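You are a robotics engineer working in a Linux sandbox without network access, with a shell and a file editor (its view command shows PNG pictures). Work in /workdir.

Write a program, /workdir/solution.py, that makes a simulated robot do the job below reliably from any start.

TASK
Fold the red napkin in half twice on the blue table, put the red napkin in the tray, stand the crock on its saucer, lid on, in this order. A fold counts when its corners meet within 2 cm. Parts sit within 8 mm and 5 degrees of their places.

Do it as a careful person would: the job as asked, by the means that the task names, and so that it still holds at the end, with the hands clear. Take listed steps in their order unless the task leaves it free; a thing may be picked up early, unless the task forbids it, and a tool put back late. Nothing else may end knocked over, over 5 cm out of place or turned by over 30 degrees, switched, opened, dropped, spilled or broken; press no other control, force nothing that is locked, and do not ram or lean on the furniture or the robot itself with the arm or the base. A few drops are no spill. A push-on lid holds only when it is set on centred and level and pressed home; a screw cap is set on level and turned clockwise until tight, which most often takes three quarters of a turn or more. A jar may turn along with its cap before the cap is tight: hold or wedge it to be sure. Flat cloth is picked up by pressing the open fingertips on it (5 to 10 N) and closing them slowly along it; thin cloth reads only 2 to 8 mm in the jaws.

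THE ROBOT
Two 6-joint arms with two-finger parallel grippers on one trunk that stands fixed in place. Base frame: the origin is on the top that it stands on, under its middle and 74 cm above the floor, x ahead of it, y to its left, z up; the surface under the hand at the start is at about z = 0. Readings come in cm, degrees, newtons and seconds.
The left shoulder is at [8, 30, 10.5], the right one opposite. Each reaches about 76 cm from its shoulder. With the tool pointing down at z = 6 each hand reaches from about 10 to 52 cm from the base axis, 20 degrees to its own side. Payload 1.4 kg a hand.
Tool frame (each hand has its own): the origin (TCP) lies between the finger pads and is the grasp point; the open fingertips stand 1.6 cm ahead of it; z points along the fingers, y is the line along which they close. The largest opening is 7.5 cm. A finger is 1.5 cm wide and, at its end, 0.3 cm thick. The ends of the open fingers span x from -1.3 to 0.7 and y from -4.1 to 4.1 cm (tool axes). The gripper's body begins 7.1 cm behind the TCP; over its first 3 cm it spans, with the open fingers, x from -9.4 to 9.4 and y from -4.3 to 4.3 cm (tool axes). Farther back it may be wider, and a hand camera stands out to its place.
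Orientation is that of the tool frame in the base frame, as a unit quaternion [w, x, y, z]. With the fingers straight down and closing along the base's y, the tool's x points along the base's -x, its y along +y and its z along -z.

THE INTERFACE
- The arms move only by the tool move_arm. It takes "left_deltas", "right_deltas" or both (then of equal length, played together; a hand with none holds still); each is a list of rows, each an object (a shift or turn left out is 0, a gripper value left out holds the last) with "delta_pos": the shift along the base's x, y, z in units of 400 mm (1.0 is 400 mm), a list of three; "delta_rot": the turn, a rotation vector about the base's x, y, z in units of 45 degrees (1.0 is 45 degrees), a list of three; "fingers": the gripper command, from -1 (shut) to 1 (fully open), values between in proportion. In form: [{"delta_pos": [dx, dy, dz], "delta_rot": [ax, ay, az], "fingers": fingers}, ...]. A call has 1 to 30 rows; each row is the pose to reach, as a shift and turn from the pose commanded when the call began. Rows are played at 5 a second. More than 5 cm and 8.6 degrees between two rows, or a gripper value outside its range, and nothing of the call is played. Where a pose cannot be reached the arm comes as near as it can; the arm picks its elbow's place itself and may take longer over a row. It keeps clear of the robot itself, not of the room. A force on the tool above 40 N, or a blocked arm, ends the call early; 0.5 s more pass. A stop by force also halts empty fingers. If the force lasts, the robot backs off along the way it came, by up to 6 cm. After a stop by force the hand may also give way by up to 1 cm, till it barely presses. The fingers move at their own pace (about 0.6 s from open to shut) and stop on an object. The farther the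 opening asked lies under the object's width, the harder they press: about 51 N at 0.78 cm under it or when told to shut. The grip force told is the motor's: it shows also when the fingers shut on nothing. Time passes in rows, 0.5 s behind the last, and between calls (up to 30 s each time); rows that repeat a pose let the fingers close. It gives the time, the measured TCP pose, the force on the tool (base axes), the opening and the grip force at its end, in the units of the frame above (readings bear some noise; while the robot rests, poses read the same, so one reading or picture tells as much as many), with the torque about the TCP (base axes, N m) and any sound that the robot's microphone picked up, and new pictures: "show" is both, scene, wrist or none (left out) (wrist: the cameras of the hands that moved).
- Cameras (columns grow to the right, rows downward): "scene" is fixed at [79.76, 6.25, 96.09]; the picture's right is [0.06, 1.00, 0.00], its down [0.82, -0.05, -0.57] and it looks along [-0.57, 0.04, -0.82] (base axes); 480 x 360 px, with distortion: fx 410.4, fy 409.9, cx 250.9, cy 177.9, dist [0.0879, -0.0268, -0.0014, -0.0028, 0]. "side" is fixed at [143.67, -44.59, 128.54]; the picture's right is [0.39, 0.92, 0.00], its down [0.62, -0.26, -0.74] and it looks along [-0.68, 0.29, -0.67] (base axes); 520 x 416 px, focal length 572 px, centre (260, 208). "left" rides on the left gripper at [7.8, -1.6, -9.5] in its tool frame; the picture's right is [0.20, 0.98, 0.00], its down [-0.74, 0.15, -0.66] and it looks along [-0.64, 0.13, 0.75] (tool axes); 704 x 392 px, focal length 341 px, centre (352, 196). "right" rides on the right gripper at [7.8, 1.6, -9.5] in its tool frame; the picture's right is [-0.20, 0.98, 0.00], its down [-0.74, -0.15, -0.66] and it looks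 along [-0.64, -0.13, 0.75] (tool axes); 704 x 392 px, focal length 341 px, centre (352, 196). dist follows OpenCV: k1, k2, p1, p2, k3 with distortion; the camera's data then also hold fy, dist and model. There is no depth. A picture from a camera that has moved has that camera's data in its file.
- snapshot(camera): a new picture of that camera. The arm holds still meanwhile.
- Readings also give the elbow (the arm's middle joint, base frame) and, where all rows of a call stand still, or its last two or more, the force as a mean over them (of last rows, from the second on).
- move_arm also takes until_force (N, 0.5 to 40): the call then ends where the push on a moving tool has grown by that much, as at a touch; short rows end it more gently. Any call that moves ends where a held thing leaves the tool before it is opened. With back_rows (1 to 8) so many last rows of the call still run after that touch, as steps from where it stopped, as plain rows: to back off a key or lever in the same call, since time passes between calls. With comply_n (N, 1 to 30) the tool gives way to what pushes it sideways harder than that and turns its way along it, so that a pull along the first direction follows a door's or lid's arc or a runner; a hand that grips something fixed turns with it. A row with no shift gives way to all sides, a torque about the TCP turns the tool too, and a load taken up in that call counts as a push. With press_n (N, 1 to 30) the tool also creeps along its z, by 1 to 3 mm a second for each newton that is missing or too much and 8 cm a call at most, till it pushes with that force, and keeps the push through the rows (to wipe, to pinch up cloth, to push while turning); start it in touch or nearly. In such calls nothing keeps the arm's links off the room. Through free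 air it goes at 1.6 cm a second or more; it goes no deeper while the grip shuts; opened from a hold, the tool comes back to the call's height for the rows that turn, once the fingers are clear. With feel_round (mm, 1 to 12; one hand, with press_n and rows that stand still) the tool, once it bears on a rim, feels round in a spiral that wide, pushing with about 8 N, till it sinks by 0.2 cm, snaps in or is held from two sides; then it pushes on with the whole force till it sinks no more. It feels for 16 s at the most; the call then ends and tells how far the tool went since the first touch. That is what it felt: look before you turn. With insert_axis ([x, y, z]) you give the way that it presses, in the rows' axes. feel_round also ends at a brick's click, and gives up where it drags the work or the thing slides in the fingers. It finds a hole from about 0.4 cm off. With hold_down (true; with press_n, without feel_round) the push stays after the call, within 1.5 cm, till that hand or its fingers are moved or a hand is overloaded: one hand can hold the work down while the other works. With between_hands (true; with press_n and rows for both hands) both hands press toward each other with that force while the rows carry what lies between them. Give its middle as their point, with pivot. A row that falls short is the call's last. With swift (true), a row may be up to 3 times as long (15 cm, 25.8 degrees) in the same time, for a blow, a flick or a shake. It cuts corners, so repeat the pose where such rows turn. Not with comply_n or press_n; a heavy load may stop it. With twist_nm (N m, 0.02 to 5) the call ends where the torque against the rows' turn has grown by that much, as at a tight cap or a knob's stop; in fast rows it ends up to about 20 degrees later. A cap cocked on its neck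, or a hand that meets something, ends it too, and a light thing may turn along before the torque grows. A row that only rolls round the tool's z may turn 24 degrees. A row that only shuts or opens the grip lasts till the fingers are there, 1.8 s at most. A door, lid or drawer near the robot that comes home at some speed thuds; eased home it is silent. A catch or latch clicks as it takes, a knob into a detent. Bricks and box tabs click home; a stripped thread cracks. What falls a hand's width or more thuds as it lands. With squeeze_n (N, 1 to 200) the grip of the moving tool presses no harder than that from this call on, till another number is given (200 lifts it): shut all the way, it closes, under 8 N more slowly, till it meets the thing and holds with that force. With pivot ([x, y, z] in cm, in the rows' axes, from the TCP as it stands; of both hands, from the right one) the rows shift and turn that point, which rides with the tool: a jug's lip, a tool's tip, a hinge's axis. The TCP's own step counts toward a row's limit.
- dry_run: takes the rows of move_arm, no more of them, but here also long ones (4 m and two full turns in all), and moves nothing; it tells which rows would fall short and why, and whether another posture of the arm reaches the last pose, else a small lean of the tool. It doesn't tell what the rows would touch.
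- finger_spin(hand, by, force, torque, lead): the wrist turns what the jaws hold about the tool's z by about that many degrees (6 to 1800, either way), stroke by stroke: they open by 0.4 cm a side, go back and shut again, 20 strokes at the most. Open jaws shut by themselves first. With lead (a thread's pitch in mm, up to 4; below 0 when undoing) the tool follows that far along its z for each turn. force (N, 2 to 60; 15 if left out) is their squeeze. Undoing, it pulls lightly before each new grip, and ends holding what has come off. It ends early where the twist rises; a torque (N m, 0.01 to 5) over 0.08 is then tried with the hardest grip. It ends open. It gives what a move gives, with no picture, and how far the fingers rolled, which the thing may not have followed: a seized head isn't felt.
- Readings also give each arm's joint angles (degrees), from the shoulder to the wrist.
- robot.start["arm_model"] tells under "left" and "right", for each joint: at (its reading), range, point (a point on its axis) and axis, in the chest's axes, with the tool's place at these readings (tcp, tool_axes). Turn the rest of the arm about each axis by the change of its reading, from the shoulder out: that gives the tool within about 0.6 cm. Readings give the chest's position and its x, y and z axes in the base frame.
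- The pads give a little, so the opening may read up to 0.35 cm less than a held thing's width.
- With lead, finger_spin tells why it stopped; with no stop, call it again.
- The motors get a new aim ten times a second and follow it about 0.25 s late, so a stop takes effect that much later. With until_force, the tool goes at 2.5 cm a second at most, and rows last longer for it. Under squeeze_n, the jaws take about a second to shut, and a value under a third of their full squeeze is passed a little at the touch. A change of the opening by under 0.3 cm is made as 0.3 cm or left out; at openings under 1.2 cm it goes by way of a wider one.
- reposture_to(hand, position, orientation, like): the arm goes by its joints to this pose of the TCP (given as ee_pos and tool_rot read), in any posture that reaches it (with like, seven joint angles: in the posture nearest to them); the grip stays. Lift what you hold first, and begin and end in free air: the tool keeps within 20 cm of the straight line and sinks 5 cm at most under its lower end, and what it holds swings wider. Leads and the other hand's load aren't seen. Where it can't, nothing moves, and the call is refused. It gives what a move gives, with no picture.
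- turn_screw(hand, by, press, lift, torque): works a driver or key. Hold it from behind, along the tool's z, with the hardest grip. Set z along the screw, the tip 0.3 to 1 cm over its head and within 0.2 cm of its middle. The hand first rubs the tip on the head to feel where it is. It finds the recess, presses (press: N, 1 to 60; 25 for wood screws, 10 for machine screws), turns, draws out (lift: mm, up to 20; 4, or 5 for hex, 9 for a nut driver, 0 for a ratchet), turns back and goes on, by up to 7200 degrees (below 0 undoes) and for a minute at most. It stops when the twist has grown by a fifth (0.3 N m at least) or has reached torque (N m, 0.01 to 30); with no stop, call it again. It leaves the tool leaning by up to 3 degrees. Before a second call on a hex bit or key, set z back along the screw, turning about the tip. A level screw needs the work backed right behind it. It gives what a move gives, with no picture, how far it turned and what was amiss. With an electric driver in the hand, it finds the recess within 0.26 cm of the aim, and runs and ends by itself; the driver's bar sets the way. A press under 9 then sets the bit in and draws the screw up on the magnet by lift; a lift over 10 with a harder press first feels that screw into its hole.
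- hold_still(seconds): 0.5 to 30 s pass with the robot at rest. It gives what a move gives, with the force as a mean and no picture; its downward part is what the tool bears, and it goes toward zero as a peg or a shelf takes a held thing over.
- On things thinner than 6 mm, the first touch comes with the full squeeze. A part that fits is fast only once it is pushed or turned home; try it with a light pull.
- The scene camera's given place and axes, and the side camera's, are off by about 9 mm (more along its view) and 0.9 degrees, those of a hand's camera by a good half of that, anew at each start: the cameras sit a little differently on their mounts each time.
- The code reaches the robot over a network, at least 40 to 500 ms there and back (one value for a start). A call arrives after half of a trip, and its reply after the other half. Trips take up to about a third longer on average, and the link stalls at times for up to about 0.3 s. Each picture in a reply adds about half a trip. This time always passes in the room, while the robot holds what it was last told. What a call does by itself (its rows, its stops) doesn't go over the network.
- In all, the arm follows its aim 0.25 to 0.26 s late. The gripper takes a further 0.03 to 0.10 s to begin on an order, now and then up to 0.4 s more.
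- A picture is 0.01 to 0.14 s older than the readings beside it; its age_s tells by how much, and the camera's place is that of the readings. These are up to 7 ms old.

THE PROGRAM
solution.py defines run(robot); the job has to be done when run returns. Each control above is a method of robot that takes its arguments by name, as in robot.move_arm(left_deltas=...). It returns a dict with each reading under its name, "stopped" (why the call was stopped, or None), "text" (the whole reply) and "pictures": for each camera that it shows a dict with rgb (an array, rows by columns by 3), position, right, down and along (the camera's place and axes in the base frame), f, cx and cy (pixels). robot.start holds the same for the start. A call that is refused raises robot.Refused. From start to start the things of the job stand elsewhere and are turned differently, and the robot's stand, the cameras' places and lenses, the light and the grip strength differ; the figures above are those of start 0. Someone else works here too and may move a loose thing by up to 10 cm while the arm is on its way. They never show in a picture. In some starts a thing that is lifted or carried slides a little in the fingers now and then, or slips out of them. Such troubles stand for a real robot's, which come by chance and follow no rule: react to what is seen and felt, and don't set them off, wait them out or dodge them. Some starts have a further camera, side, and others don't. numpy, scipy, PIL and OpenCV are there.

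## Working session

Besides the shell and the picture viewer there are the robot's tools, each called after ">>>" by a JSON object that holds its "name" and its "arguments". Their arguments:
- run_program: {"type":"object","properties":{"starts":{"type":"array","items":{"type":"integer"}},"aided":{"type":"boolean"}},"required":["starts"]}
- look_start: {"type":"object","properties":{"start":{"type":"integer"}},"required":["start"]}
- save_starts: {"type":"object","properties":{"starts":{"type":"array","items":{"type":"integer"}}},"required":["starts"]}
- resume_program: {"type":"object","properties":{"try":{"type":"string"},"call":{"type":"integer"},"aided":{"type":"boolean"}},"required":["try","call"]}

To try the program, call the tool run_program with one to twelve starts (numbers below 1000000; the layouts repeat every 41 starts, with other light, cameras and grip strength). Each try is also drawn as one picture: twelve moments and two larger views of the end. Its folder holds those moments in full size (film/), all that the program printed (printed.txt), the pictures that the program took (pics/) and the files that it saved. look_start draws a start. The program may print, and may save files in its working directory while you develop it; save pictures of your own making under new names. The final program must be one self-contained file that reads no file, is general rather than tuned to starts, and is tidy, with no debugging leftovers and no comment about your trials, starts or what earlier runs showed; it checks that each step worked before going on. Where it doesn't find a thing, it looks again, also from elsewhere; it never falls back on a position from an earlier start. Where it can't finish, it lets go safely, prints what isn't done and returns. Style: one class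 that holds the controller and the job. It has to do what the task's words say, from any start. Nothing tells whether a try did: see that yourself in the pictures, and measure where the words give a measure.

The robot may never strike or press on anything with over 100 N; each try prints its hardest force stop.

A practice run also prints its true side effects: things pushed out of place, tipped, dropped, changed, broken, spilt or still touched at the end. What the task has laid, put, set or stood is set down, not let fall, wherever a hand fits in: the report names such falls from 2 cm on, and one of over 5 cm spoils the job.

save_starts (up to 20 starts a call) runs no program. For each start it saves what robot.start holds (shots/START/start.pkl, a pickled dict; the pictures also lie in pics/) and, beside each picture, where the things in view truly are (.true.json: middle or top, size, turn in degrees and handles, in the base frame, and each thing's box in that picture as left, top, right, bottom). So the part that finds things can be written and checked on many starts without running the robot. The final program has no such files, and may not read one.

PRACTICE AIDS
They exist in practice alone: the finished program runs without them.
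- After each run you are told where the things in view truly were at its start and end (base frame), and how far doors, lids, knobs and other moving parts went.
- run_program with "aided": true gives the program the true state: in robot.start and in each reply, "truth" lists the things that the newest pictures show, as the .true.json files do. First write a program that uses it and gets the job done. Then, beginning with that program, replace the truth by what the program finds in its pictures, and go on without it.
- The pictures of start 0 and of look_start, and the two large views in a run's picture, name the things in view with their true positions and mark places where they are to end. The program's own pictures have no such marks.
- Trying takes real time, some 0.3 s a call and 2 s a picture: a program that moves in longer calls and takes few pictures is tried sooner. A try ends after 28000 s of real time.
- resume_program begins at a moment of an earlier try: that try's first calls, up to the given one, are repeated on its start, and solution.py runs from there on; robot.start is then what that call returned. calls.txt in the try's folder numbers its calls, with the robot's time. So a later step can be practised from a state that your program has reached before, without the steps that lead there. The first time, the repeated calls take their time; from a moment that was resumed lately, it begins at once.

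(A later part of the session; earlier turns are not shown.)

```bash
cd /workdir && cat dev/p5_spread.py
```

```text
    # ------------------------------------------------------------ room on the table

    def clearance(self, xy, things=STUFF):
        """Level distance from points to the nearest of these things or part of the robot's stand."""
        gaps = [distance_to(n, self.places[n], xy) for n in things] + [np.linalg.norm(xy, axis=-1) - 6]
        for hand in HANDS:
            local = np.abs(xy - BASE[hand]) - (4.5, 10)
            gaps.append(np.linalg.norm(np.maximum(local, 0), axis=-1) + np.minimum(local.max(-1), 0))
        return np.min(gaps, axis=0)

    def crockery(self):
        """The crock and the lid as balls."""
        return np.array([[*self.places["crock"][:2], 2, 6.5], [*self.places["lid"][:2], 0, 4.5]])

    def room(self, things):
        """The coarse map's points, and their distance from these things and the table's edge."""
        xy = plane(MAP_ORIGIN, MAP_STEP, MAP_SHAPE, 0)[..., :2]
        room = np.minimum(self.clearance(xy, things), self.inside + 1.5)
        return xy, np.where((self.inside > -1) & (xy[..., 0] > 0), room, -50).astype(np.float32)

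    def margin(self, xy):
        """How far the outermost of these points lies inside the table's edge."""
        return sample(self.inside, (np.reshape(xy, (-1, 2)) - MAP_ORIGIN)[:, ::-1] / MAP_STEP + 0.5, -1).min()

    def best_zone(self, things):
        """Merit, middle and turn of the best square among these things on which to lay the napkin out."""
        xy, room = self.room(things)
        grid = (np.indices((91, 91)) - 45.0).transpose(1, 2, 0) * MAP_STEP
        best = (-np.inf,)
        for angle in range(-50, 51, 5):
            axes = turn(UP, angle)[:2, :2]
            score = cv2.erode(room, (np.abs(grid @ axes).max(2) <= SIDE / 2).astype(np.uint8))
            score = np.minimum(score, 4) + 2 * np.minimum(score, 0)
            for hand, side in zip(HANDS, (1, -1)):
                near, far = (np.linalg.norm(xy + axes @ (u, 14 * side) - BASE[hand], axis=2) for u in (-14, 14))
                score = score - 0.1 * np.maximum(far - 46, 0) - 0.7 * np.maximum(np.maximum(near, far) - 57, 0)
                score = score - 0.25 * np.maximum(18 - near, 0)
                arm = xy + axes @ (-14, 14 * side) - BASE[hand]
                along = np.clip(-(arm @ BASE[hand]) / (arm ** 2).sum(2).clip(1), 0, 1)
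                score = score - 0.4 * np.maximum(16 - np.linalg.norm(BASE[hand] + along[..., None] * arm, axis=2), 0)
            best = max(best, (score.max() - abs(angle) / 15, *xy[np.unravel_index(score.argmax(), score.shape)], angle))
        return best

    def plan_zone(self):
        """Choose that square; the things that have to make way for it."""
        options = []
        for movable in ((), ("lid",), ("crock",), ("lid", "crock")):
            merit, *zone = self.best_zone([n for n in STUFF if n not in movable])
            options.append((merit - 4 * len(movable), zone, movable))
            if max(options)[0] > 3 - 4 * max(1, len(movable)):
                break
        merit, zone, movable = max(options)
        self.middle, self.axes = vec(*zone[:2], 0), turn(UP, zone[2])
        self.near = min(HANDS, key=lambda h: np.linalg.norm(self.middle[:2] - BASE[h]))
        self.far = OTHER[self.near]
        return movable

    def at(self, ahead, aside, z, hand):
        """A point given from the middle of that square; aside counts toward this hand's side."""
        return self.middle + self.axes @ vec(ahead, aside if hand == "left" else -aside, z)

    # ------------------------------------------------------------ handling cloth

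    def hidden(self, camera):
        """Balls of the arms that stand between a camera and the table."""
        return [ball for h in HANDS for ball in body(h, self.angles(h) + self.errors[h][:6])[:6 if h == camera else None]
                if h != camera or ball[2] < 15]

    def map_napkin(self, hands, guess, matters=None, sharp=3.2):
        """Picture the napkin, which should lie about a ring of points, till its outline is known where it matters."""
        points = plane(guess.mean(0)[:2] - CELL * CELLS / 2, CELL, (CELLS, CELLS), guess[0, 2])
        evidence, red = np.zeros((2, CELLS, CELLS)), np.zeros((CELLS, CELLS))
        used = {h: [] for h in hands}
        wanted = guess
        for k in range(4):
            hand = min(hands, key=lambda h: np.linalg.norm(wanted.mean(0)[:2] - BASE[h]) + 12 * len(used[h]))
            used[hand].append(self.lookout(hand, wanted, 0.0, used[hand]))
            views = self.visit({hand: used[hand][-1]}, 0.0)
            if not k:
                views.append(self.look("scene"))
                self.watch(views[-1])
            for view in views:
                new = cloth_evidence(view, points, self.hidden(view["name"]))
                evidence, red = np.maximum(evidence, new[:2]), np.where(new[0] > evidence[0], new[2], red)
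            mask = silhouette(*evidence)
            if mask.sum() * CELL ** 2 > 30:
                edge = cv2.morphologyEx(mask, cv2.MORPH_GRADIENT, np.ones((7, 7), np.uint8)) > 0
                wanted = points[edge & (evidence.max(0) < sharp)]
                wanted = wanted[matters(wanted[:, :2])] if matters else wanted
                if len(wanted) < 40:
                    break
        if mask.sum() * CELL ** 2 <= 30:
            raise Unfinished("the napkin is not to be seen")
        self.places["napkin"] = points[mask > 0].mean(0)
        return shape_of(points[..., :2], mask, red)

    def stance(self, hand, point, across, opening, other=None, askew=90, roll=0, overhang=-0.3, slant=(0, 0)):
        """The tool's turn for a pinch at a point, closing as nearly along a direction as it can; or None."""
        others = body(OTHER[hand], self.aimed(OTHER[hand]) if other is None else other)
        options = []
        for step in range(0, 360, 10):
            yaw, off = heading(across) + 90 + step, abs(wrap(step, 180))
            fingers = point + np.outer((-1, 1), turn(UP, yaw)[:2, 1]) * opening / 2
            rim = distance_to("tray", self.places["tray"], np.vstack([fingers, fingers + 1.2 * turn(UP, yaw)[:2, 0]]))
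            room = min(self.clearance(fingers, RIMS).min() - 1, self.margin(fingers) + overhang, max(rim.min() - 0.9, -rim.max() - 1.8))
            cost = off / 20 + abs(wrap(yaw - heading(point - BASE[hand]) - roll)) / 100 + 3 * max(0, 1.0 - room)
            if off <= askew and room > 0.3:
                options += [(cost + abs(lean - turn(UP, yaw)[:2, 0] @ slant) / 15, yaw, lean) for lean in range(-30, 41, 5)]
        for cost, yaw, lean in sorted(options):
            R = tool(yaw, lean)
            low, high = (self.exactly(hand, vec(*point, z) - 1.6 * R[:, 2], R) for z in (-1, 4))
            if low is not None and high is not None and gap(low, others) > APART and gap(low[6:-1], self.crockery()) > 0.5:
                return R
        return None

    def edge_grip(self, hand, edge, way, opening, layers=1, **options):
        """The grip with one finger on the cloth and one on the table beside its edge; or None."""
        point = edge + opening / 4 * way
        R = self.stance(hand, point, way, opening, **options)
        return None if R is None else Grip(point, dipped(R, -6.5 * (layers + 2 * math.hypot(*R[:2, 2])) / opening * way), way)

    def both(self, grip):
        """Grips for the two hands at once, by a function of a hand and the other's posture; or None."""
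        grips, other = {}, REST[self.near]
        for hand in (self.far, self.near):
            grips[hand] = grip(hand, other)
            if grips[hand] is None:
                return None
            other = self.command(hand, vec(*grips[hand].point, 1.5), grips[hand].turn)
        return grips

    def nudge(self, shifts, step=2.5, **options):
        """Shift the hands' aims, keeping what settle() has made up for."""
        ways = {}
        for hand, shift in shifts.items():
            p, R = self.true(hand, self.aimed(hand))
            ways[hand] = [(p + shift, R)]
        return self.glide(ways, step=step, **options)

    def tip(self, hand):
        p, R = self.pose(hand)
        return p + 1.6 * R[:, 2]

    def level(self, xy):
        """Height of what lies under a point: the table or the tray's floor."""
        return 0.6 if distance_to("tray", self.places["tray"], xy[:2]) < 0 else 0.0

    def press(self, grips, opening, within=0.3, firmer=0.0):
        """Set the fingertips down at each hand's point and turn, and press; how far they were sent below the touch."""
        # A leaning finger touches with its edge and slides ahead; the arm gives, which raises the finger farther from its base.
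        touch = {h: vec(*(xy - 1.5 * R[:2, 2]), self.level(xy) + 0.5 * abs(R[2, 0])) for h, (xy, R, _) in grips.items()}
        turns = {h: dipped(R, (1.1 + 2 * firmer) * unit(xy - BASE[h])) for h, (xy, R, _) in grips.items()}
        above = lambda z: {h: (touch[h] + z * UP - 1.6 * R[:, 2], R) for h, R in turns.items()}
        self.swing({h: self.command(h, *self.within_reach(h, *pose)) for h, pose in above(9).items()}, {h: opening for h in grips})
        self.glide({h: [pose] for h, pose in above(2.5).items()}, step=3.0)
        self.settle(above(2.5), within, tries=2)
        if any(np.linalg.norm((self.tip(h) - touch[h])[:2]) > 1.2 for h in grips):
            self.nudge({h: 7 * UP for h in grips})
            raise Unfinished("a hand did not get to the napkin")
        depth = {h: 0.3 + firmer + 0.024 * np.linalg.norm(grip.point - BASE[h]) for h, grip in grips.items()}
        self.nudge({h: (touch[h][2] - depth[h] - self.tip(h)[2]) * UP for h in grips}, step=0.8)
        more = {h: min(0.7, (10 - self.state[h + "_force"][2]) / 8) for h in grips if self.state[h + "_force"][2] < 7}
        if more:
            self.nudge({h: -d * UP for h, d in more.items()})
        return {h: d + more.get(h, 0) for h, d in depth.items()}

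    def slide(self, grips, widths, share=0.5):
        """Take the pressed fingers through these openings while the one farther into the cloth stays; where that one is."""
        tracks, spots = {}, {}
        for hand, grip in grips.items():
            p, R = self.true(hand, self.aimed(hand))
            inner = R[:, 1] * np.sign(R[:2, 1] @ grip.way) * (1, 1, 0)
            spots[hand] = self.tip(hand) + self.jaws[hand] / 2 * inner
            q, tracks[hand] = self.aimed(hand), []
            for width in widths:
                ahead = self.posture(hand, p + share * (self.jaws[hand] - width) * inner, R)
                q = q if ahead is None or np.abs(ahead - q).max() > 6.5 else ahead
                tracks[hand].append(q)
        self.play(tracks, {h: widths for h in grips})
        return spots

    def pinch(self, grips, opening, share=0.5, **options):
        """Press the open fingertips on the cloth, shut them slowly and lift a little; where the cloth was taken."""
        depth = self.press(grips, opening, **options)
        self.holding.update(grips)
        widths = np.linspace(opening, 1.3, math.ceil((opening - 1.3) / (1.1 if share else 1.5)) + 1)[1:]
        spots = self.slide(grips, np.r_[widths, [0] * (3 if share else 1)], share)
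        self.nudge({h: vec(*2 * share * grip.way, 2.5 + depth[h]) for h, grip in grips.items()})
        return spots

    def holds(self, hand):
        return self.jaws[hand] == 0 and self.width(hand) > 0.04

    def let_go(self, hands, opening=4.0):
        """Open, draw the fingers back and make sure that no cloth has stayed on them."""
        low = {h: self.pose(h) for h in hands}
        ways = {h: [(p - 4 * R[:, 2] + z * UP, R) for z in (0, 5)] for h, (p, R) in low.items()}
        self.holding.difference_update(hands)
        for attempt in range(4):
            self.hold({h: opening for h in hands})
            self.glide({h: [self.within_reach(h, *pose) for pose in ways[h]] for h in hands}, step=3.0)
            self.hold({h: 0 for h in hands})
            hands = [h for h in hands if self.holds(h)]
            if not hands:
                return
            self.glide({h: [(low[h][0] + UP, low[h][1])] for h in hands}, step=3.0)
            opening = (1.5, 7.5, 4.0, 4.0)[attempt]
        raise Unfinished("the napkin clings to a finger")

    def carry(self, ways, step=4.0, rest=0):
        """Take the fingertips that hold the napkin through these points, each with the tool's turn if the arm reaches so."""
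        poses = {h: [] for h in ways}
        for stop in zip(*ways.values()):
            shift = self.leeway([(h, p - 1.6 * R[:, 2], R) for h, (p, R) in zip(ways, stop)])
            for hand, (p, R) in zip(ways, stop):
                R = self.true(hand, self.command(hand, p + shift - 1.6 * R[:, 2], R))[1]
                poses[hand].append((p + shift - 1.6 * R[:, 2], R))
        self.glide(poses, step=step, rest=rest)
        if self.state["stopped"] or not all(map(self.holds, ways)):
            raise Unfinished("the napkin slipped out of the fingers")

    def radial(self, hand, p, lean=15):
        return tool(heading(p[:2] - BASE[hand]), lean)

    def put_down(self):
        """Lower whatever the hands may still hold of the napkin onto the table, and clear them."""
        hands = sorted(self.holding)
        idle = [h for h in HANDS if h not in hands]
        if idle:
            self.nudge({h: max(0.1, 10 - self.tip(h)[2]) * UP for h in idle})
            self.rest(*idle)
        if hands:
            if max(self.tip(h)[2] for h in hands) > 7:
                ends = {h: self.at(-5, 11, 3, h) for h in hands}
                self.glide({h: [(p + 1.6 * UP, self.radial(h, p))] for h, p in ends.items()})
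            self.let_go(hands)

    # ------------------------------------------------------------ laying the napkin out

    def take(self, hand, shape, merit, inset=0.0, missed=0, **options):
        """Pinch the napkin at, or so far inside, the best tip of its outline that can be got at; where it is held."""
        for opening, layers in ((4.0, 1), (5.0, 1.8), (6.0, 2.5), (4.5, 0.7), (7.0, 2.0))[missed:]:
            score = merit(shape.rim) + 6 * pointed(shape)
            for _ in range(12):
                tip = shape.rim[score.argmax()]
                way = inward(shape, tip)
                grip = self.edge_grip(hand, tip + inset * way, way, opening, 0 if inset else layers, **options)
                if grip:
                    break
                score[np.linalg.norm(shape.rim - tip, axis=1) < 3] -= 100
            else:
                break
            spot = self.pinch({hand: grip}, opening)[hand]
            if self.width(hand) > 0.11:
                return spot
            self.let_go([hand])
            shape = self.map_napkin([hand], ring(tip, 8, 0.3), lambda xy: np.linalg.norm(xy - tip, axis=1) < 9)
        raise Unfinished("the napkin could not be pinched")

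    def stretch(self, middle, turns, span):
        """Draw the hands apart until the cloth between them is taut; the span at which it is."""
        while True:
            self.carry({h: [(middle + self.axes[:, 1] * side * span / 2, turns[h])] for h, side in zip(HANDS, (1, -1))}, rest=1)
            got = (self.tip("left") - self.tip("right")) @ self.axes[:, 1]
            if span - got > 2.5 or span > 39.5:
                return got
            span += 4.5

    def lay_out(self, square=False):
        """Lift the napkin with both hands and lay it on the table toward the robot; how far apart they hold it.

        If they hold two neighbouring corners squarely, the tools turn with the cloth, so that its edge stays straight.
        """
        def pair(ahead, z, span):
            edge = max(12, span / 2)
            return {self.far: self.at(ahead, edge, z, self.far), self.near: self.at(ahead, edge - span, z, self.far)}

        def turns(slope):
            if not square:
                return {h: self.radial(h, self.at(-5, 12, 0, h)) for h in HANDS}
            down, across = turn(self.axes[:, 1], slope) @ self.axes[:, 0], {h: self.middle - self.at(0, 1, 0, h) for h in HANDS}
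            return {h: aligned(sense[h] * (across[h] - down), -UP) for h in HANDS}

        def through(*stops, **options):
            self.carry({h: [(pair(ahead, z, span)[h], turns(slope)[h]) for ahead, z, slope in stops] for h in HANDS}, **options)
        tips = {h: self.tip(h) for h in HANDS}
        sense = {h: np.sign(self.pose(h)[1][:, 0] @ (tips[OTHER[h]] - tips[h])) for h in HANDS}
        span = np.linalg.norm((tips["left"] - tips["right"])[:2])
        raised = pair(4, 33, span - 2)
        self.carry({h: [(vec(*(0.96 * tips[h] + 0.04 * tips[OTHER[h]])[:2], 16), self.pose(h)[1]), (raised[h], turns(90)[h])]
                    for h in HANDS})
        span = self.stretch(sum(raised.values()) / 2, turns(90), span + 2) + 0.3
        deep, low = (29, 1.5) if span < 33 else (25, 3.5)
        first, last = deep - 5, -13.5
        while np.linalg.norm(pair(first, 0, span)[self.far][:2] - BASE[self.far]) > 71:
            first -= 1
        last += max(0, self.leeway([(h, p + 1.6 * UP, turns(0)[h]) for h, p in pair(last, low, span).items()])[0])
        through((first, deep + 3, 90), rest=3)
        # Unless it is to stay, the far side is drawn in further, to where it is easily pinched.
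        rise = 0 if square else 2 * max(0, last + deep - 11)
        through((first - 3, deep - 1, 80), (last + 9, 8 + rise / 2, 40), (last, low + rise, 0), (last, low, 0), step=3.0)
        return span

    def lift_heap(self, hand, shape):
        """Take the napkin by a part that sticks out or, if it is folded, by its top layer, and let it hang."""
        def merit(rim):
            cramped = 3 * np.maximum(4 - np.abs(self.clearance(rim)), 0)
            reach = np.linalg.norm(rim - BASE[hand], axis=1)
            return np.linalg.norm(rim - rim.mean(0), axis=1) - cramped - np.maximum(np.abs(reach - 36) - 16, 0)
        self.rest(OTHER[hand])
        loose, self.loose = self.loose, None
        if loose is None:
            here = self.take(hand, shape, merit)
        else:
            here = self.take(hand, shape, lambda rim: -np.linalg.norm(rim - nearest(loose, BASE[hand]), axis=1), inset=2.8)
        self.carry({hand: [(vec(*(0.8 * here + 0.2 * self.middle)[:2], 30), self.radial(hand, here))]})

    def draw_out(self, shape):
        """Let the heap hang from one hand and trail it on the table; the other hand takes the corner that hung lowest."""
        near, far = self.near, self.far
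        if np.linalg.norm(shape.rim - BASE[near], axis=1).min() > 50:
            self.lift_heap(far, shape)
            self.carry({far: [(p, self.radial(far, self.middle)) for p in (self.at(0, 12, 42, far), self.at(0, -3, 4, far))]})
            self.let_go([far])
            self.rest(far)
            shape = self.map_napkin([near], ring(self.middle, 12, 0.3))
        self.lift_heap(near, shape)
        top, end = self.at(2, 24, 40, far), self.at(-4, -20, 9, far)
        self.carry({near: [(p, self.radial(near, top)) for p in (self.at(2, 10, 45, far), top)]}, rest=3)
        self.carry({near: [(end, tool(0.6 * heading(top - end) + 0.4 * heading(end[:2] - BASE[near]), 25))]})
        way = unit((top - end)[:2])
        shape = self.map_napkin([far], ring(self.at(0, 5, 0, far), 9, 0.3), lambda xy: (xy - end[:2]) @ way > 12)
        self.take(far, shape, lambda rim: rim @ way)

    def take_next(self, shape, way):
        """With the free hand take the corner, one side's length from the held one, that lies farthest along a way."""
        held = self.tip(self.far)[:2]

        def merit(rim):
            return rim @ way - 3 * np.maximum(np.abs(np.linalg.norm(rim - held, axis=1) - 26.5) - 5, 0)
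        self.take(self.near, shape, merit)

    def side_corners(self, shape, ks):
        """The tips of the outline at two corners, if they are a side's length apart with straight cloth between; else None."""
        box = corners(shape, self.axes[:, 0])
        a, b = box[list(ks)]
        along = unit(a - b)
        edge = shape.rim[np.abs((shape.rim - a) @ (-along[1], along[0])) < 8]
        if abs(np.linalg.norm(a - b) - SIDE) < 2.5 and blunt(shape, (a, b)).max() < 2.8 and ragged(edge, box) < 2 and shape.area > 550:
            return {"left": nearest(shape.rim, a), "right": nearest(shape.rim, b)}
        return None

    def open_out(self):
        """Lay the napkin out from both hands, going from corner to corner till it hangs by one of its sides."""
        ahead = self.axes[:2, 0]
        for again in (True, True, True, False):
            span = self.lay_out()
            self.let_go([self.near])
            held = self.tip(self.far)[:2]
            shape = self.map_napkin([self.near], ring(self.at(6, 0, 0, self.far), 15, 0.3), lambda xy: (xy - held) @ ahead > 10)
            if not again or (span < SIDE + 3 or shape.area > 700) and self.side_corners(shape, FAR):
                break
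            self.take_next(shape, ahead)
        self.let_go([self.far])

    def side_grips(self, shape, tips):
        """Grips on two neighbouring corners, rolled so that the tools can turn with the cloth; or None."""
        return self.both(lambda h, other: self.edge_grip(h, tips[h], inward(shape, tips[h]), 4.0, other=other,
                                                         askew=50, roll=self.roll(h)))

    def roll(self, hand):
        return math.copysign(90, (self.at(0, 14, 0, hand)[:2] - BASE[hand]) @ self.axes[:2, 1])

    def take_side(self, grips):
        """Take two neighbouring corners, one with each hand."""
        self.pinch(grips, 4.0, share=0)
        for hand in [h for h in HANDS if self.width(h) <= 0.11]:
            self.let_go([hand])
            point = grips[hand].point
            shape = self.map_napkin([hand], ring(point, 8, 0.3), lambda xy: np.linalg.norm(xy - point, axis=1) < 9)
            self.take(hand, shape, lambda rim: -np.linalg.norm(rim - point, axis=1), roll=self.roll(hand))

    def stroke(self, grips):
        """One finger of each hand holds the cloth down while the other slides out toward its edge."""
        self.rest(*[h for h in HANDS if h not in grips])
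        depth = self.press(grips, 1.3)
        self.slide(grips, np.linspace(1.3, 7.0, 6)[1:], share=0.65)
        self.nudge({h: (6 + depth[h]) * UP for h in grips})

    def smooth(self, ends):
        """Stroke the cloth flat toward these ends, each a point and the way into the cloth; two at once if the hands reach."""
        def grip(hand, end, inner, other):
            for angle in (0, 20, -20, 40, -40):
                way = turn(UP, angle)[:2, :2] @ inner
                R = self.stance(hand, end + 1.7 * inner + 0.5 * way, way, 6.0, other, askew=10, overhang=9)
                if R is not None and self.margin(end + 5 * way) > 0.8:
                    return Grip(end + 1.7 * inner + 3.5 * way, dipped(R, 1.8 * way), way)
            return None
        grips = len(ends) == 2 and self.both(lambda h, other: grip(h, *ends[HANDS.index(h)], other))
        if grips:
            return self.stroke(grips)
        for end, inner in ends:
            for hand in sorted(HANDS, key=lambda h: abs(np.linalg.norm(end - BASE[h]) - 36)):
                found = grip(hand, end, inner, REST[OTHER[hand]])
                if found:
                    self.stroke({hand: found})
                    break

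    def lies_flat(self, shape, box):
        return np.abs(sides(box) - SIDE).max() < 1.5 and blunt(shape, box).max() < 2.6 and ragged(shape.rim, box) < 1.6

    def spread(self):
        """Lay the napkin out flat; its outline, its corners and the grips for its first fold."""
        guess, order, strokes = ring(self.places["napkin"], 11, 0.3), [FAR, NEAR], 0
        for _ in range(16):
            shape = self.map_napkin(HANDS, guess)
            if self.disturbed:
                self.make_room()
                continue
            box, guess = corners(shape, self.axes[:, 0]), ring(self.middle, 19, 0.3)
            tips = {ks: self.side_corners(shape, ks) for ks in order}
            grips = {ks: tips[ks] and self.side_grips(shape, tips[ks]) for ks in order}
            if grips[NEAR] and self.lies_flat(shape, box):
                curled = blunt(shape, box) > (1.0, 1.4, 9)[strokes]
                if not curled.any():
                    return shape, box, grips[NEAR]
                for ks in (FAR, NEAR):
                    self.smooth([(box[k], diagonal(box, k)) for k in ks if curled[k]])
                strokes += 1
                continue
            strokes = 0
            if any(grips.values()):
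                order.sort(key=lambda ks: not grips[ks])
                self.take_side(grips[order[0]])
                self.lay_out(square=True)
                self.let_go(HANDS, 3.0)
                order.reverse()
                continue
            if shape.area > 650:
                across = unit((self.at(0, -1, 0, self.far) - self.middle)[:2])
                self.rest(self.near)
                self.take(self.far, shape, lambda rim: rim @ (0.5 * self.axes[:2, 0] - across))
                self.take_next(shape, across)
            else:
                self.draw_out(shape)
            self.open_out()
            order = [FAR, NEAR]
        raise Unfinished("the napkin would not lie flat")
```

```bash
cd /workdir && for s in 1804 1806 1809 1817 1826 1834; do echo "== $s"; awk '/FOLD2/{f=1} f' runs/026_start$s/log.txt | head -32 | grep -E " P |pinch|TRAY|Unfin|NEAT|stroke" | cut -c1-200; done; cat tmp/pic.py tmp/top.py
```

```text
== 1804
[215 293s]  pinch left [33.3, 9.4] at [33.86  7.12  0.23] op 5.0 y [-0.2, 1.0, -0.1] z [0.0, -0.1, -1.0] w 0.18 corner 2 at 14.0
[217 293s]  P pinched (2.0, 3.7) [0.  0.  0.8] [1.5 1.  0.1] [1.8 3.1 0.1] [1.3 1.2 0.2] top 4.0
[219 299s]  P held (4.0, 5.3) [0.  0.  1.6] [2.  0.3 0.7] [3.3 4.1 0.7] [1.1 0.7 0.8] top 4.7
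[223 303s]  P released (4.0, 5.4) [0.  0.  1.6] [2.  0.3 0.7] [3.4 4.1 0.7] [1.1 0.6 0.8] top 3.4
[233 316s]   P stroked (4.1, 5.5) [0.  0.  1.6] [1.9 0.4 0.7] [3.3 4.3 0.7] [1.1 0.7 0.8] top 2.7
[236 318s]  NEAT no (4.1, 5.5) [[0.8, -0.0]]
[236 318s] Unfinished('truly bad')
[252 338s]   pinch left [42.4, 38.0] at [41.02 39.47  0.66] op 4.0 y [-0.7, 0.7, 0.0] z [0.0, 0.0, -1.0] w 0.1 corner 2 at 3.2
[264 352s]   pinch left [42.0, 37.5] at [40.3  39.17  0.64] op 5.0 y [-0.7, 0.7, 0.0] z [0.0, 0.0, -1.0] w 0.29 corner 3 at 1.3
== 1806
[252 356s]  pinch left [35.0, 9.0] at [35.21  6.64  0.15] op 5.0 y [-0.1, 1.0, -0.1] z [0.0, -0.1, -1.0] w 0.18 corner 2 at 13.6
[254 356s]  P pinched (1.6, 1.8) [0.  0.  0.5] [-0.5 -0.8  0.1] [-0.5  0.1  0.5] [-1.  -1.4  0.1] top 4.3
[256 362s]  P held (3.6, 3.7) [0.  0.  0.7] [-1.6 -3.2  0.7] [-1.6 -1.7  1.1] [-2.4 -2.8  0.8] top 4.6
[260 365s]  P released (3.6, 3.6) [0.  0.  0.7] [-1.6 -3.2  0.7] [-1.6 -1.7  1.1] [-2.4 -2.7  0.8] top 2.8
[270 380s] Unfinished('the napkin did not get into the tray')
[280 391s]   X draw_out the napkin could not be pinched
[280 391s]  X spread the napkin could not be pinched
[280 391s] Unfinished('the napkin could not be pinched')
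== 1809
[300 434s]  pinch left [40.5, 16.5] at [40.88 13.94  0.02] op 5.0 y [-0.1, 1.0, -0.1] z [0.0, -0.1, -1.0] w 0.17 corner 2 at 13.5
[302 434s]  P pinched (1.6, 2.1) [0.  0.  0.7] [0.2 0.4 0.7] [0.7 1.9 0.9] [-0.2  0.   0.8] top 5.6
[304 440s]  P held (3.7, 4.5) [0.  0.  2.5] [0.6 0.5 2.2] [2.5 3.5 1.1] [-0.2  0.2  2.6] top 5.4
[308 444s]  P released (3.7, 4.5) [0.  0.  2.5] [0.6 0.5 2.2] [2.5 3.4 1. ] [-0.2  0.2  2.6] top 3.7
[319 458s]   P stroked (2.6, 4.0) [0.  0.  3.8] [0.4 0.3 2.4] [2.6 0.9 1.2] [-0.2  1.   4.1] top 4.1
[322 461s] Unfinished('the napkin did not get into the tray')
== 1817
[242 331s]  pinch left [38.5, 18.1] at [39.28 15.77  0.19] op 5.0 y [-0.3, 1.0, -0.1] z [0.0, -0.1, -1.0] w 0.24 corner 1 at 13.4
[244 331s]  P pinched (1.5, 1.9) [0.  0.  0.1] [-0.4  1.4  0.9] [-0.2 -0.1  0.6] [-1.1 -0.3  0.5] top 3.7
[246 336s]  P held (2.1, 3.4) [0.  0.  0.7] [0.3 3.3 1.3] [-0.1  1.2  1.1] [-1.1  0.9  1.3] top 5.0
[250 340s]  P released (2.1, 3.3) [0.  0.  0.7] [0.4 3.2 1.3] [-0.1  1.2  1.1] [-1.1  0.9  1.3] top 3.2
[262 354s]   P stroked (1.6, 2.4) [0.  0.  0.7] [0.4 1.5 1.1] [-0.2 -0.1  1. ] [-1.3 -0.2  1.1] top 3.3
[269 362s]   P stroked (1.7, 2.3) [0.  0.  0.7] [0.6 1.5 1.1] [-0.1  0.   1. ] [-1.2  0.   1.1] top 3.1
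[274 368s] Unfinished('the napkin did not get into the tray')
[290 386s]   pinch left [43.1, 41.3] at [41.27 42.02  0.77] op 4.0 y [-1.0, 0.3, 0.0] z [0.0, 0.0, -1.0] w 0.24 corner 1 at 2.6
[306 411s]   pinch right [46.2, 5.2] at [45.15  6.99  0.64] op 4.0 y [-0.3, 0.9, 0.0] z [0.3, 0.1, -0.9] w 0.16 corner 3 at 1.6
== 1826
[255 400s]  pinch left [29.0, 6.4] at [29.1   3.94  0.09] op 5.0 y [0.0, 1.0, -0.1] z [-0.0, -0.1, -1.0] w 0.15 corner 2 at 14.2
[257 400s]  P pinched (2.8, 4.6) [0.  0.  0.8] [1.8 0.6 0.8] [3.8 2.5 0.3] [1.6 0.3 1.3] top 4.4
[259 406s]  P held (6.8, 8.3) [0.  0.  1.6] [1.5 0.9 1.5] [4.  7.2 0.7] [1.1 0.6 2.3] top 4.9
[263 410s]  P released (6.7, 8.2) [0.  0.  1.6] [1.5 0.9 1.5] [4.  7.1 0.7] [1.1 0.6 2.3] top 4.1
[275 428s]   P stroked (6.5, 8.1) [0.  0.  1.3] [1.4 1.2 1.5] [3.2 7.4 0.7] [1.1 0.6 2. ] top 4.5
[282 439s] Unfinished('the napkin did not get into the tray')
== 1834
[263 381s]  pinch left [28.7, -5.9] at [28.48 -8.27  0.31] op 5.0 y [0.0, 1.0, -0.1] z [-0.0, -0.1, -1.0] w 0.17 corner 0 at 14.0
[265 381s]  P pinched (1.3, 2.1) [0.  0.  0.6] [-0.1 -1.9  1.6] [ 0.3 -1.8  0.8] [ 0.2 -1.3  0.5] top 3.3
[267 387s]  P held (3.7, 4.0) [0. 0. 1.] [-0.9 -3.5  2.7] [-0.5 -3.8  1.9] [-0.6 -3.7  1.1] top 4.2
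[271 391s]  P released (3.2, 3.5) [0. 0. 1.] [-1.1 -2.9  2.7] [-0.7 -3.2  1.9] [-0.8 -3.1  1.2] top 3.8
[281 406s] Unfinished('the napkin did not get into the tray')
[297 426s]   pinch left [42.6, 26.8] at [40.86 27.75  0.6 ] op 4.0 y [-0.9, 0.5, 0.0] z [0.0, 0.0, -1.0] w 0.17 corner 1 at 3.0
import sys
exec(open('/workdir/tmp/rep.py').read())
# pic.py cols scale run:call,call ...
ims=[]
for arg in sys.argv[3:]:
    run,calls=arg.split(':'); calls=[int(c) for c in calls.split(',')]
    tr=[t for t in trace(run) if t[0]=='view']
    files={n:iter(sorted(glob.glob(f'/workdir/runs/{run}/pics/*_{n}.png'),key=lambda f:int(f.split('/')[-1].split('_')[0]))[-sum(t[2]==n for t in tr):]) for n in ('left','right','scene','side')}
    for t in tr:
        f=next(files[t[2]])
        if t[1] in calls:
            im=cv2.imread(f)[...,::-1].copy(); cv2.putText(im,f'{run[9:]}:{t[1]} {t[2]}',(5,22),0,.7,(255,255,0),2); ims.append(im)
montage(ims,int(sys.argv[1]),float(sys.argv[2]))
import sys
exec(open('/workdir/tmp/rep.py').read())
# top.py PX COLS run:from:to ... : every hand picture in the range, rectified onto the table round the napkin
S=int(sys.argv[1]); ims=[]
for arg in sys.argv[3:]:
    run,a,b,*w=arg.split(':'); j,V=replay(run,range(int(a),int(b)+1)); W=float(w[0]) if w else 44
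    for v in V:
        if v['name'] not in HANDS: continue
        C=np.array(v['truth']['red napkin']['own_corners']); m=(C.max(0)+C.min(0))[:2]/2 if W>30 else np.array(v['truth']['red napkin']['centre'][:2])
        g=(S/2-np.indices((S,S)).transpose(1,2,0))*W/S+m
        uv,d=project(v,np.dstack([g,np.full((S,S),.3)]))
        im=cv2.remap(v['rgb'],uv[...,0].astype(np.float32),uv[...,1].astype(np.float32),cv2.INTER_CUBIC)
        for i,c in enumerate(C):
            p=v['at']+(c-v['at'])*(v['at'][2]-.3)/(v['at'][2]-c[2])
            cv2.circle(im,tuple(np.round(S/2-(p[:2]-m)[::-1]*S/W).astype(int).tolist()),3,[(255,255,0),(0,255,0),(0,255,255),(255,0,255)][i],-1)
        cv2.putText(im,f"{run[9:]}:{v['call']} z "+' '.join(f'{c[2]:.1f}' for c in C),(3,14),0,.45,(255,255,0)); ims.append(im)
montage(ims,int(sys.argv[2]))
```

```bash
cd /workdir && rm -f tmp/m.png && timeout 250 python3 tmp/top.py 300 5 026_start1804:200:236:28 026_start1806:226:270:28 026_start1809:286:322:28 && python3 -c "
from PIL import Image; print(Image.open('/workdir/tmp/m.png').size)"
```

```text
(1500, 1500)
```

View /workdir/tmp/m.png

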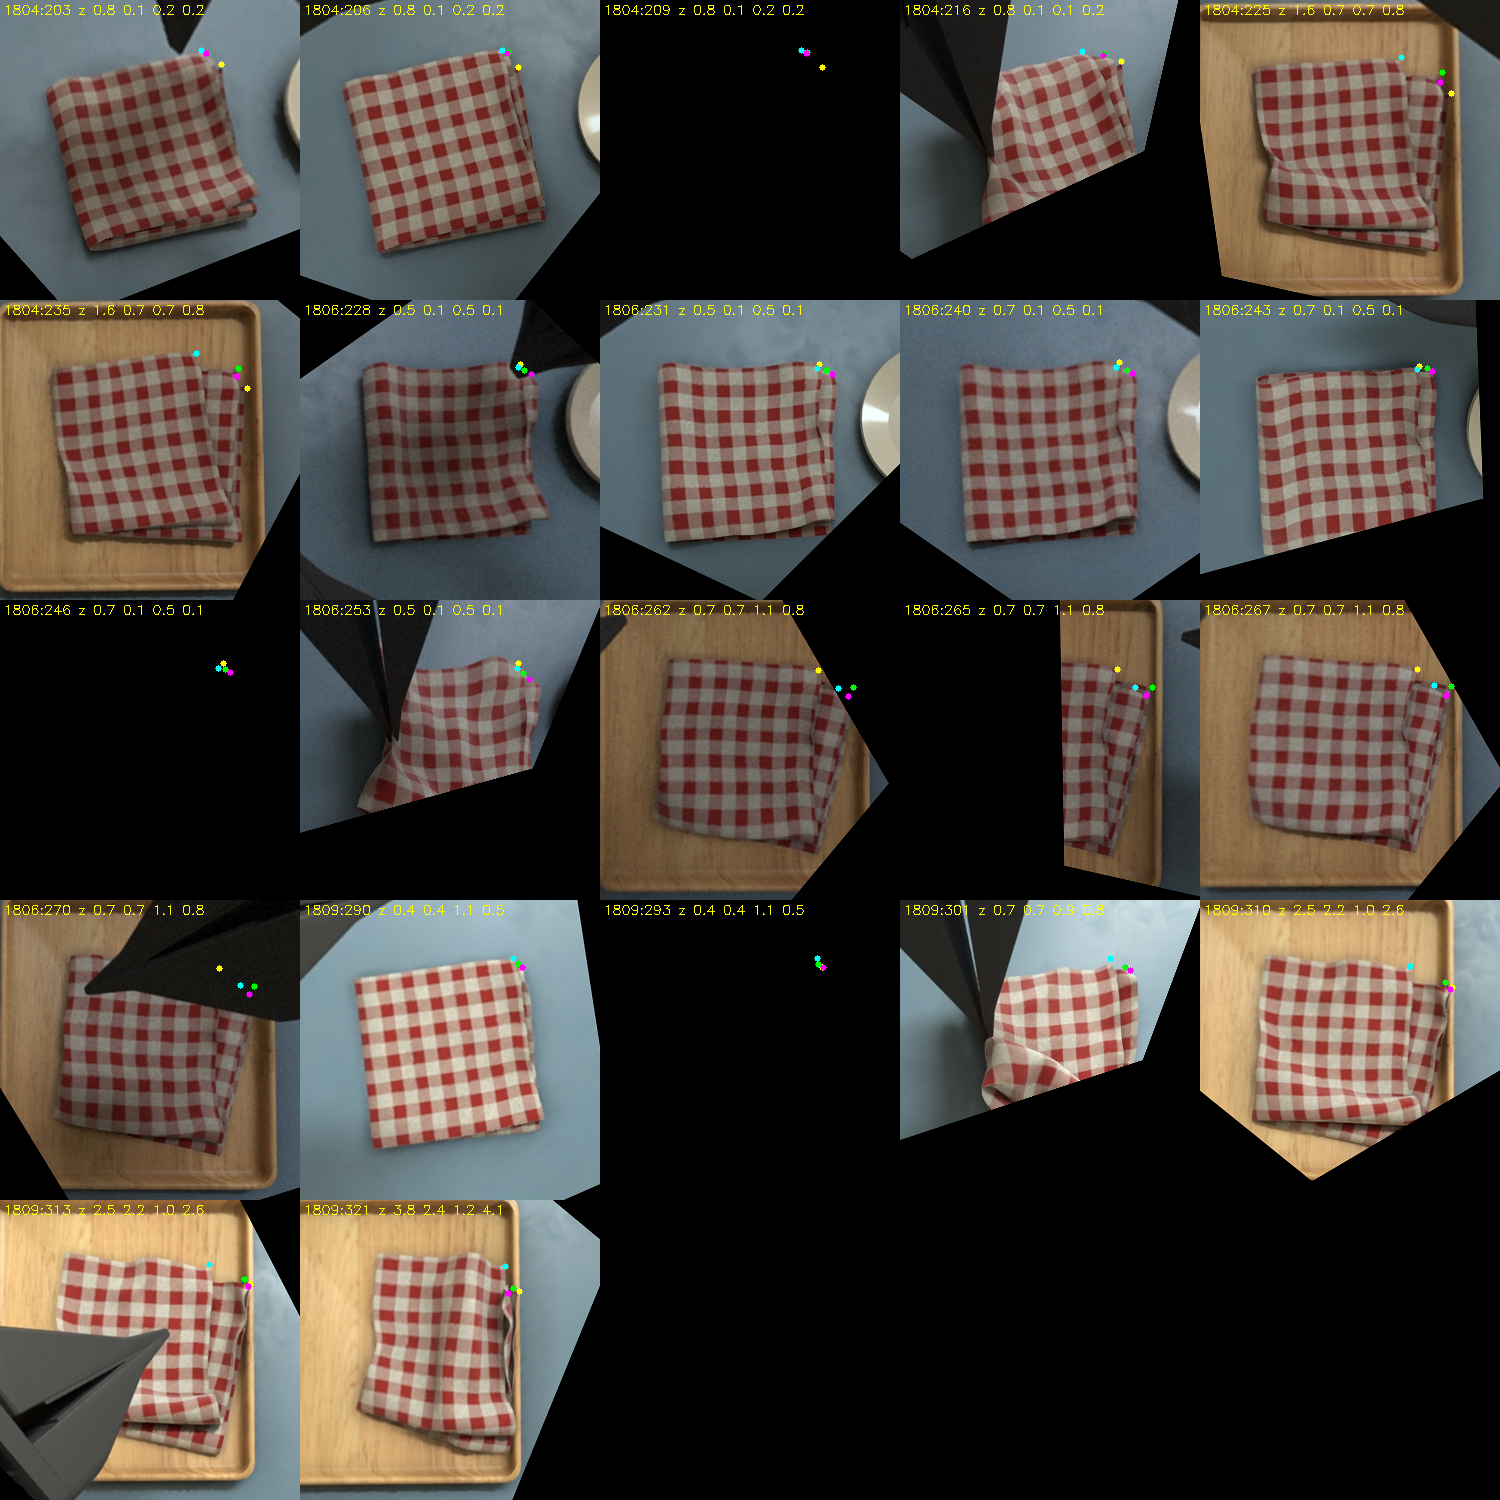

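```bash
cd /workdir && for s in 1807 1813 1815; do echo "== $s"; awk '/FOLD2/{f=1} f' runs/026_start$s/log.txt | head -32 | grep -E " P |pinch|TRAY|Unfin|NEAT|stroke" | head -8 | cut -c1-200; done; rm -f tmp/m.png; timeout 250 python3 tmp/pic.py 3 0.8 026_start1804:216 026_start1806:253 026_start1809:301 026_start1817:243 026_start1826:256 026_start1834:264 $(for s in 1807 1813 1815; do c=$(awk '/FOLD2/{f=1} f' runs/026_start$s/log.txt | grep -m1 " pinch " | sed 's/\[\([0-9]*\).*/\1/'); echo 026_start$s:$((c+1)); done)
```

```text
== 1807
[218 290s]  pinch left [35.7, 7.1] at [36.33  4.76  0.08] op 5.0 y [-0.2, 1.0, -0.1] z [0.0, -0.1, -1.0] w 0.28 corner 2 at 13.3
[220 290s]  P pinched (1.1, 2.0) [0. 0. 1.] [ 0.5 -1.   1.1] [-0.2  0.6  0.2] [-0.2  0.   0.2] top 5.1
[222 295s]  P held (1.1, 1.4) [0.  0.  1.8] [ 0.1 -1.   2.2] [ 0.4 -0.8  1. ] [ 0.3 -1.2  1.1] top 5.3
[226 298s]  P released (1.0, 1.4) [0.  0.  1.8] [ 0.1 -0.9  2.2] [ 0.4 -0.7  1. ] [ 0.3 -1.2  1.1] top 2.8
[238 314s]   P stroked (0.6, 1.3) [0.  0.  1.8] [-0.1 -0.5  2.2] [ 0.3 -0.3  1. ] [ 0.2 -0.8  1.1] top 2.7
[245 322s]   P stroked (1.0, 1.2) [0.  0.  1.6] [-0.3 -0.9  2. ] [ 0.  -0.4  1. ] [-0.1 -0.8  1. ] top 2.8
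[250 327s]  NEAT no (1.0, 1.2) [[1.0, -0.0]]
[250 327s] TRAY (1.0, 1.2) [33.1, 39.3, 0.9] [33.0, 40.0, 1.1]
== 1813
[230 331s]  pinch left [30.9, -6.7] at [30.77 -9.29  0.34] op 5.0 y [0.1, 1.0, -0.1] z [-0.0, -0.1, -1.0] w 0.24 corner 3 at 13.0
[232 331s]  P pinched (1.7, 2.3) [0.  0.  0.1] [0.5 0.6 0.5] [ 0.2 -1.1  0.6] [0.5 1.1 0.2] top 6.0
[234 338s]  P held (1.9, 3.2) [0.  0.  0.7] [1.3 2.9 1. ] [1.3 1.1 1.2] [0.  1.9 0.7] top 6.6
[238 341s]  P released (1.9, 3.1) [0.  0.  0.7] [1.2 2.8 1. ] [1.3 1.2 1.3] [0.  1.9 0.7] top 3.0
[250 355s]   P stroked (1.8, 2.9) [0.  0.  0.7] [1.4 2.5 1. ] [1.3 1.1 1.3] [0.1 1.8 0.7] top 2.7
[257 363s]   P stroked (1.9, 2.9) [0.  0.  0.7] [1.4 2.5 0.9] [1.3 1.  1.1] [0.1 1.9 0.7] top 2.7
[262 368s]  NEAT no (1.9, 2.9) [[1.2, -0.5]]
[262 368s] TRAY (1.9, 2.9) [38.4, 36.4, 1.0] [38.0, 35.0, 1.1]
== 1815
[246 343s]  pinch left [31.3, -3.1] at [30.77 -5.44  0.34] op 5.0 y [0.2, 1.0, -0.1] z [-0.0, -0.1, -1.0] w 0.94 corner 3 at 13.3
[248 343s]  P pinched (1.1, 2.2) [0.  0.  0.1] [1.9 0.3 0.1] [ 1.4 -0.6  0.5] [-0.2  0.8  0.2] top 3.7
[250 349s]  P held (2.1, 3.5) [0.  0.  0.7] [2.4 2.5 0.7] [1.5 1.  1.9] [-0.4  0.8  1.1] top 4.7
[254 352s]  P released (2.1, 3.4) [0.  0.  0.7] [2.4 2.4 0.7] [1.5 0.9 1.9] [-0.5  0.8  1.1] top 3.3
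[266 368s]   P stroked (2.0, 3.2) [0.  0.  0.7] [2.3 2.2 0.7] [1.5 0.8 1.8] [-0.4  0.7  1.1] top 2.7
[273 376s]   P stroked (1.9, 3.2) [0.  0.  0.7] [2.4 2.1 0.7] [1.5 0.7 1.7] [-0.4  0.7  1.1] top 2.7
[276 378s]  NEAT no (1.9, 3.2) [[1.5, -0.3]]
[276 378s] TRAY (1.9, 3.2) [37.4, 32.1, 1.0] [38.0, 35.0, 1.1]
```

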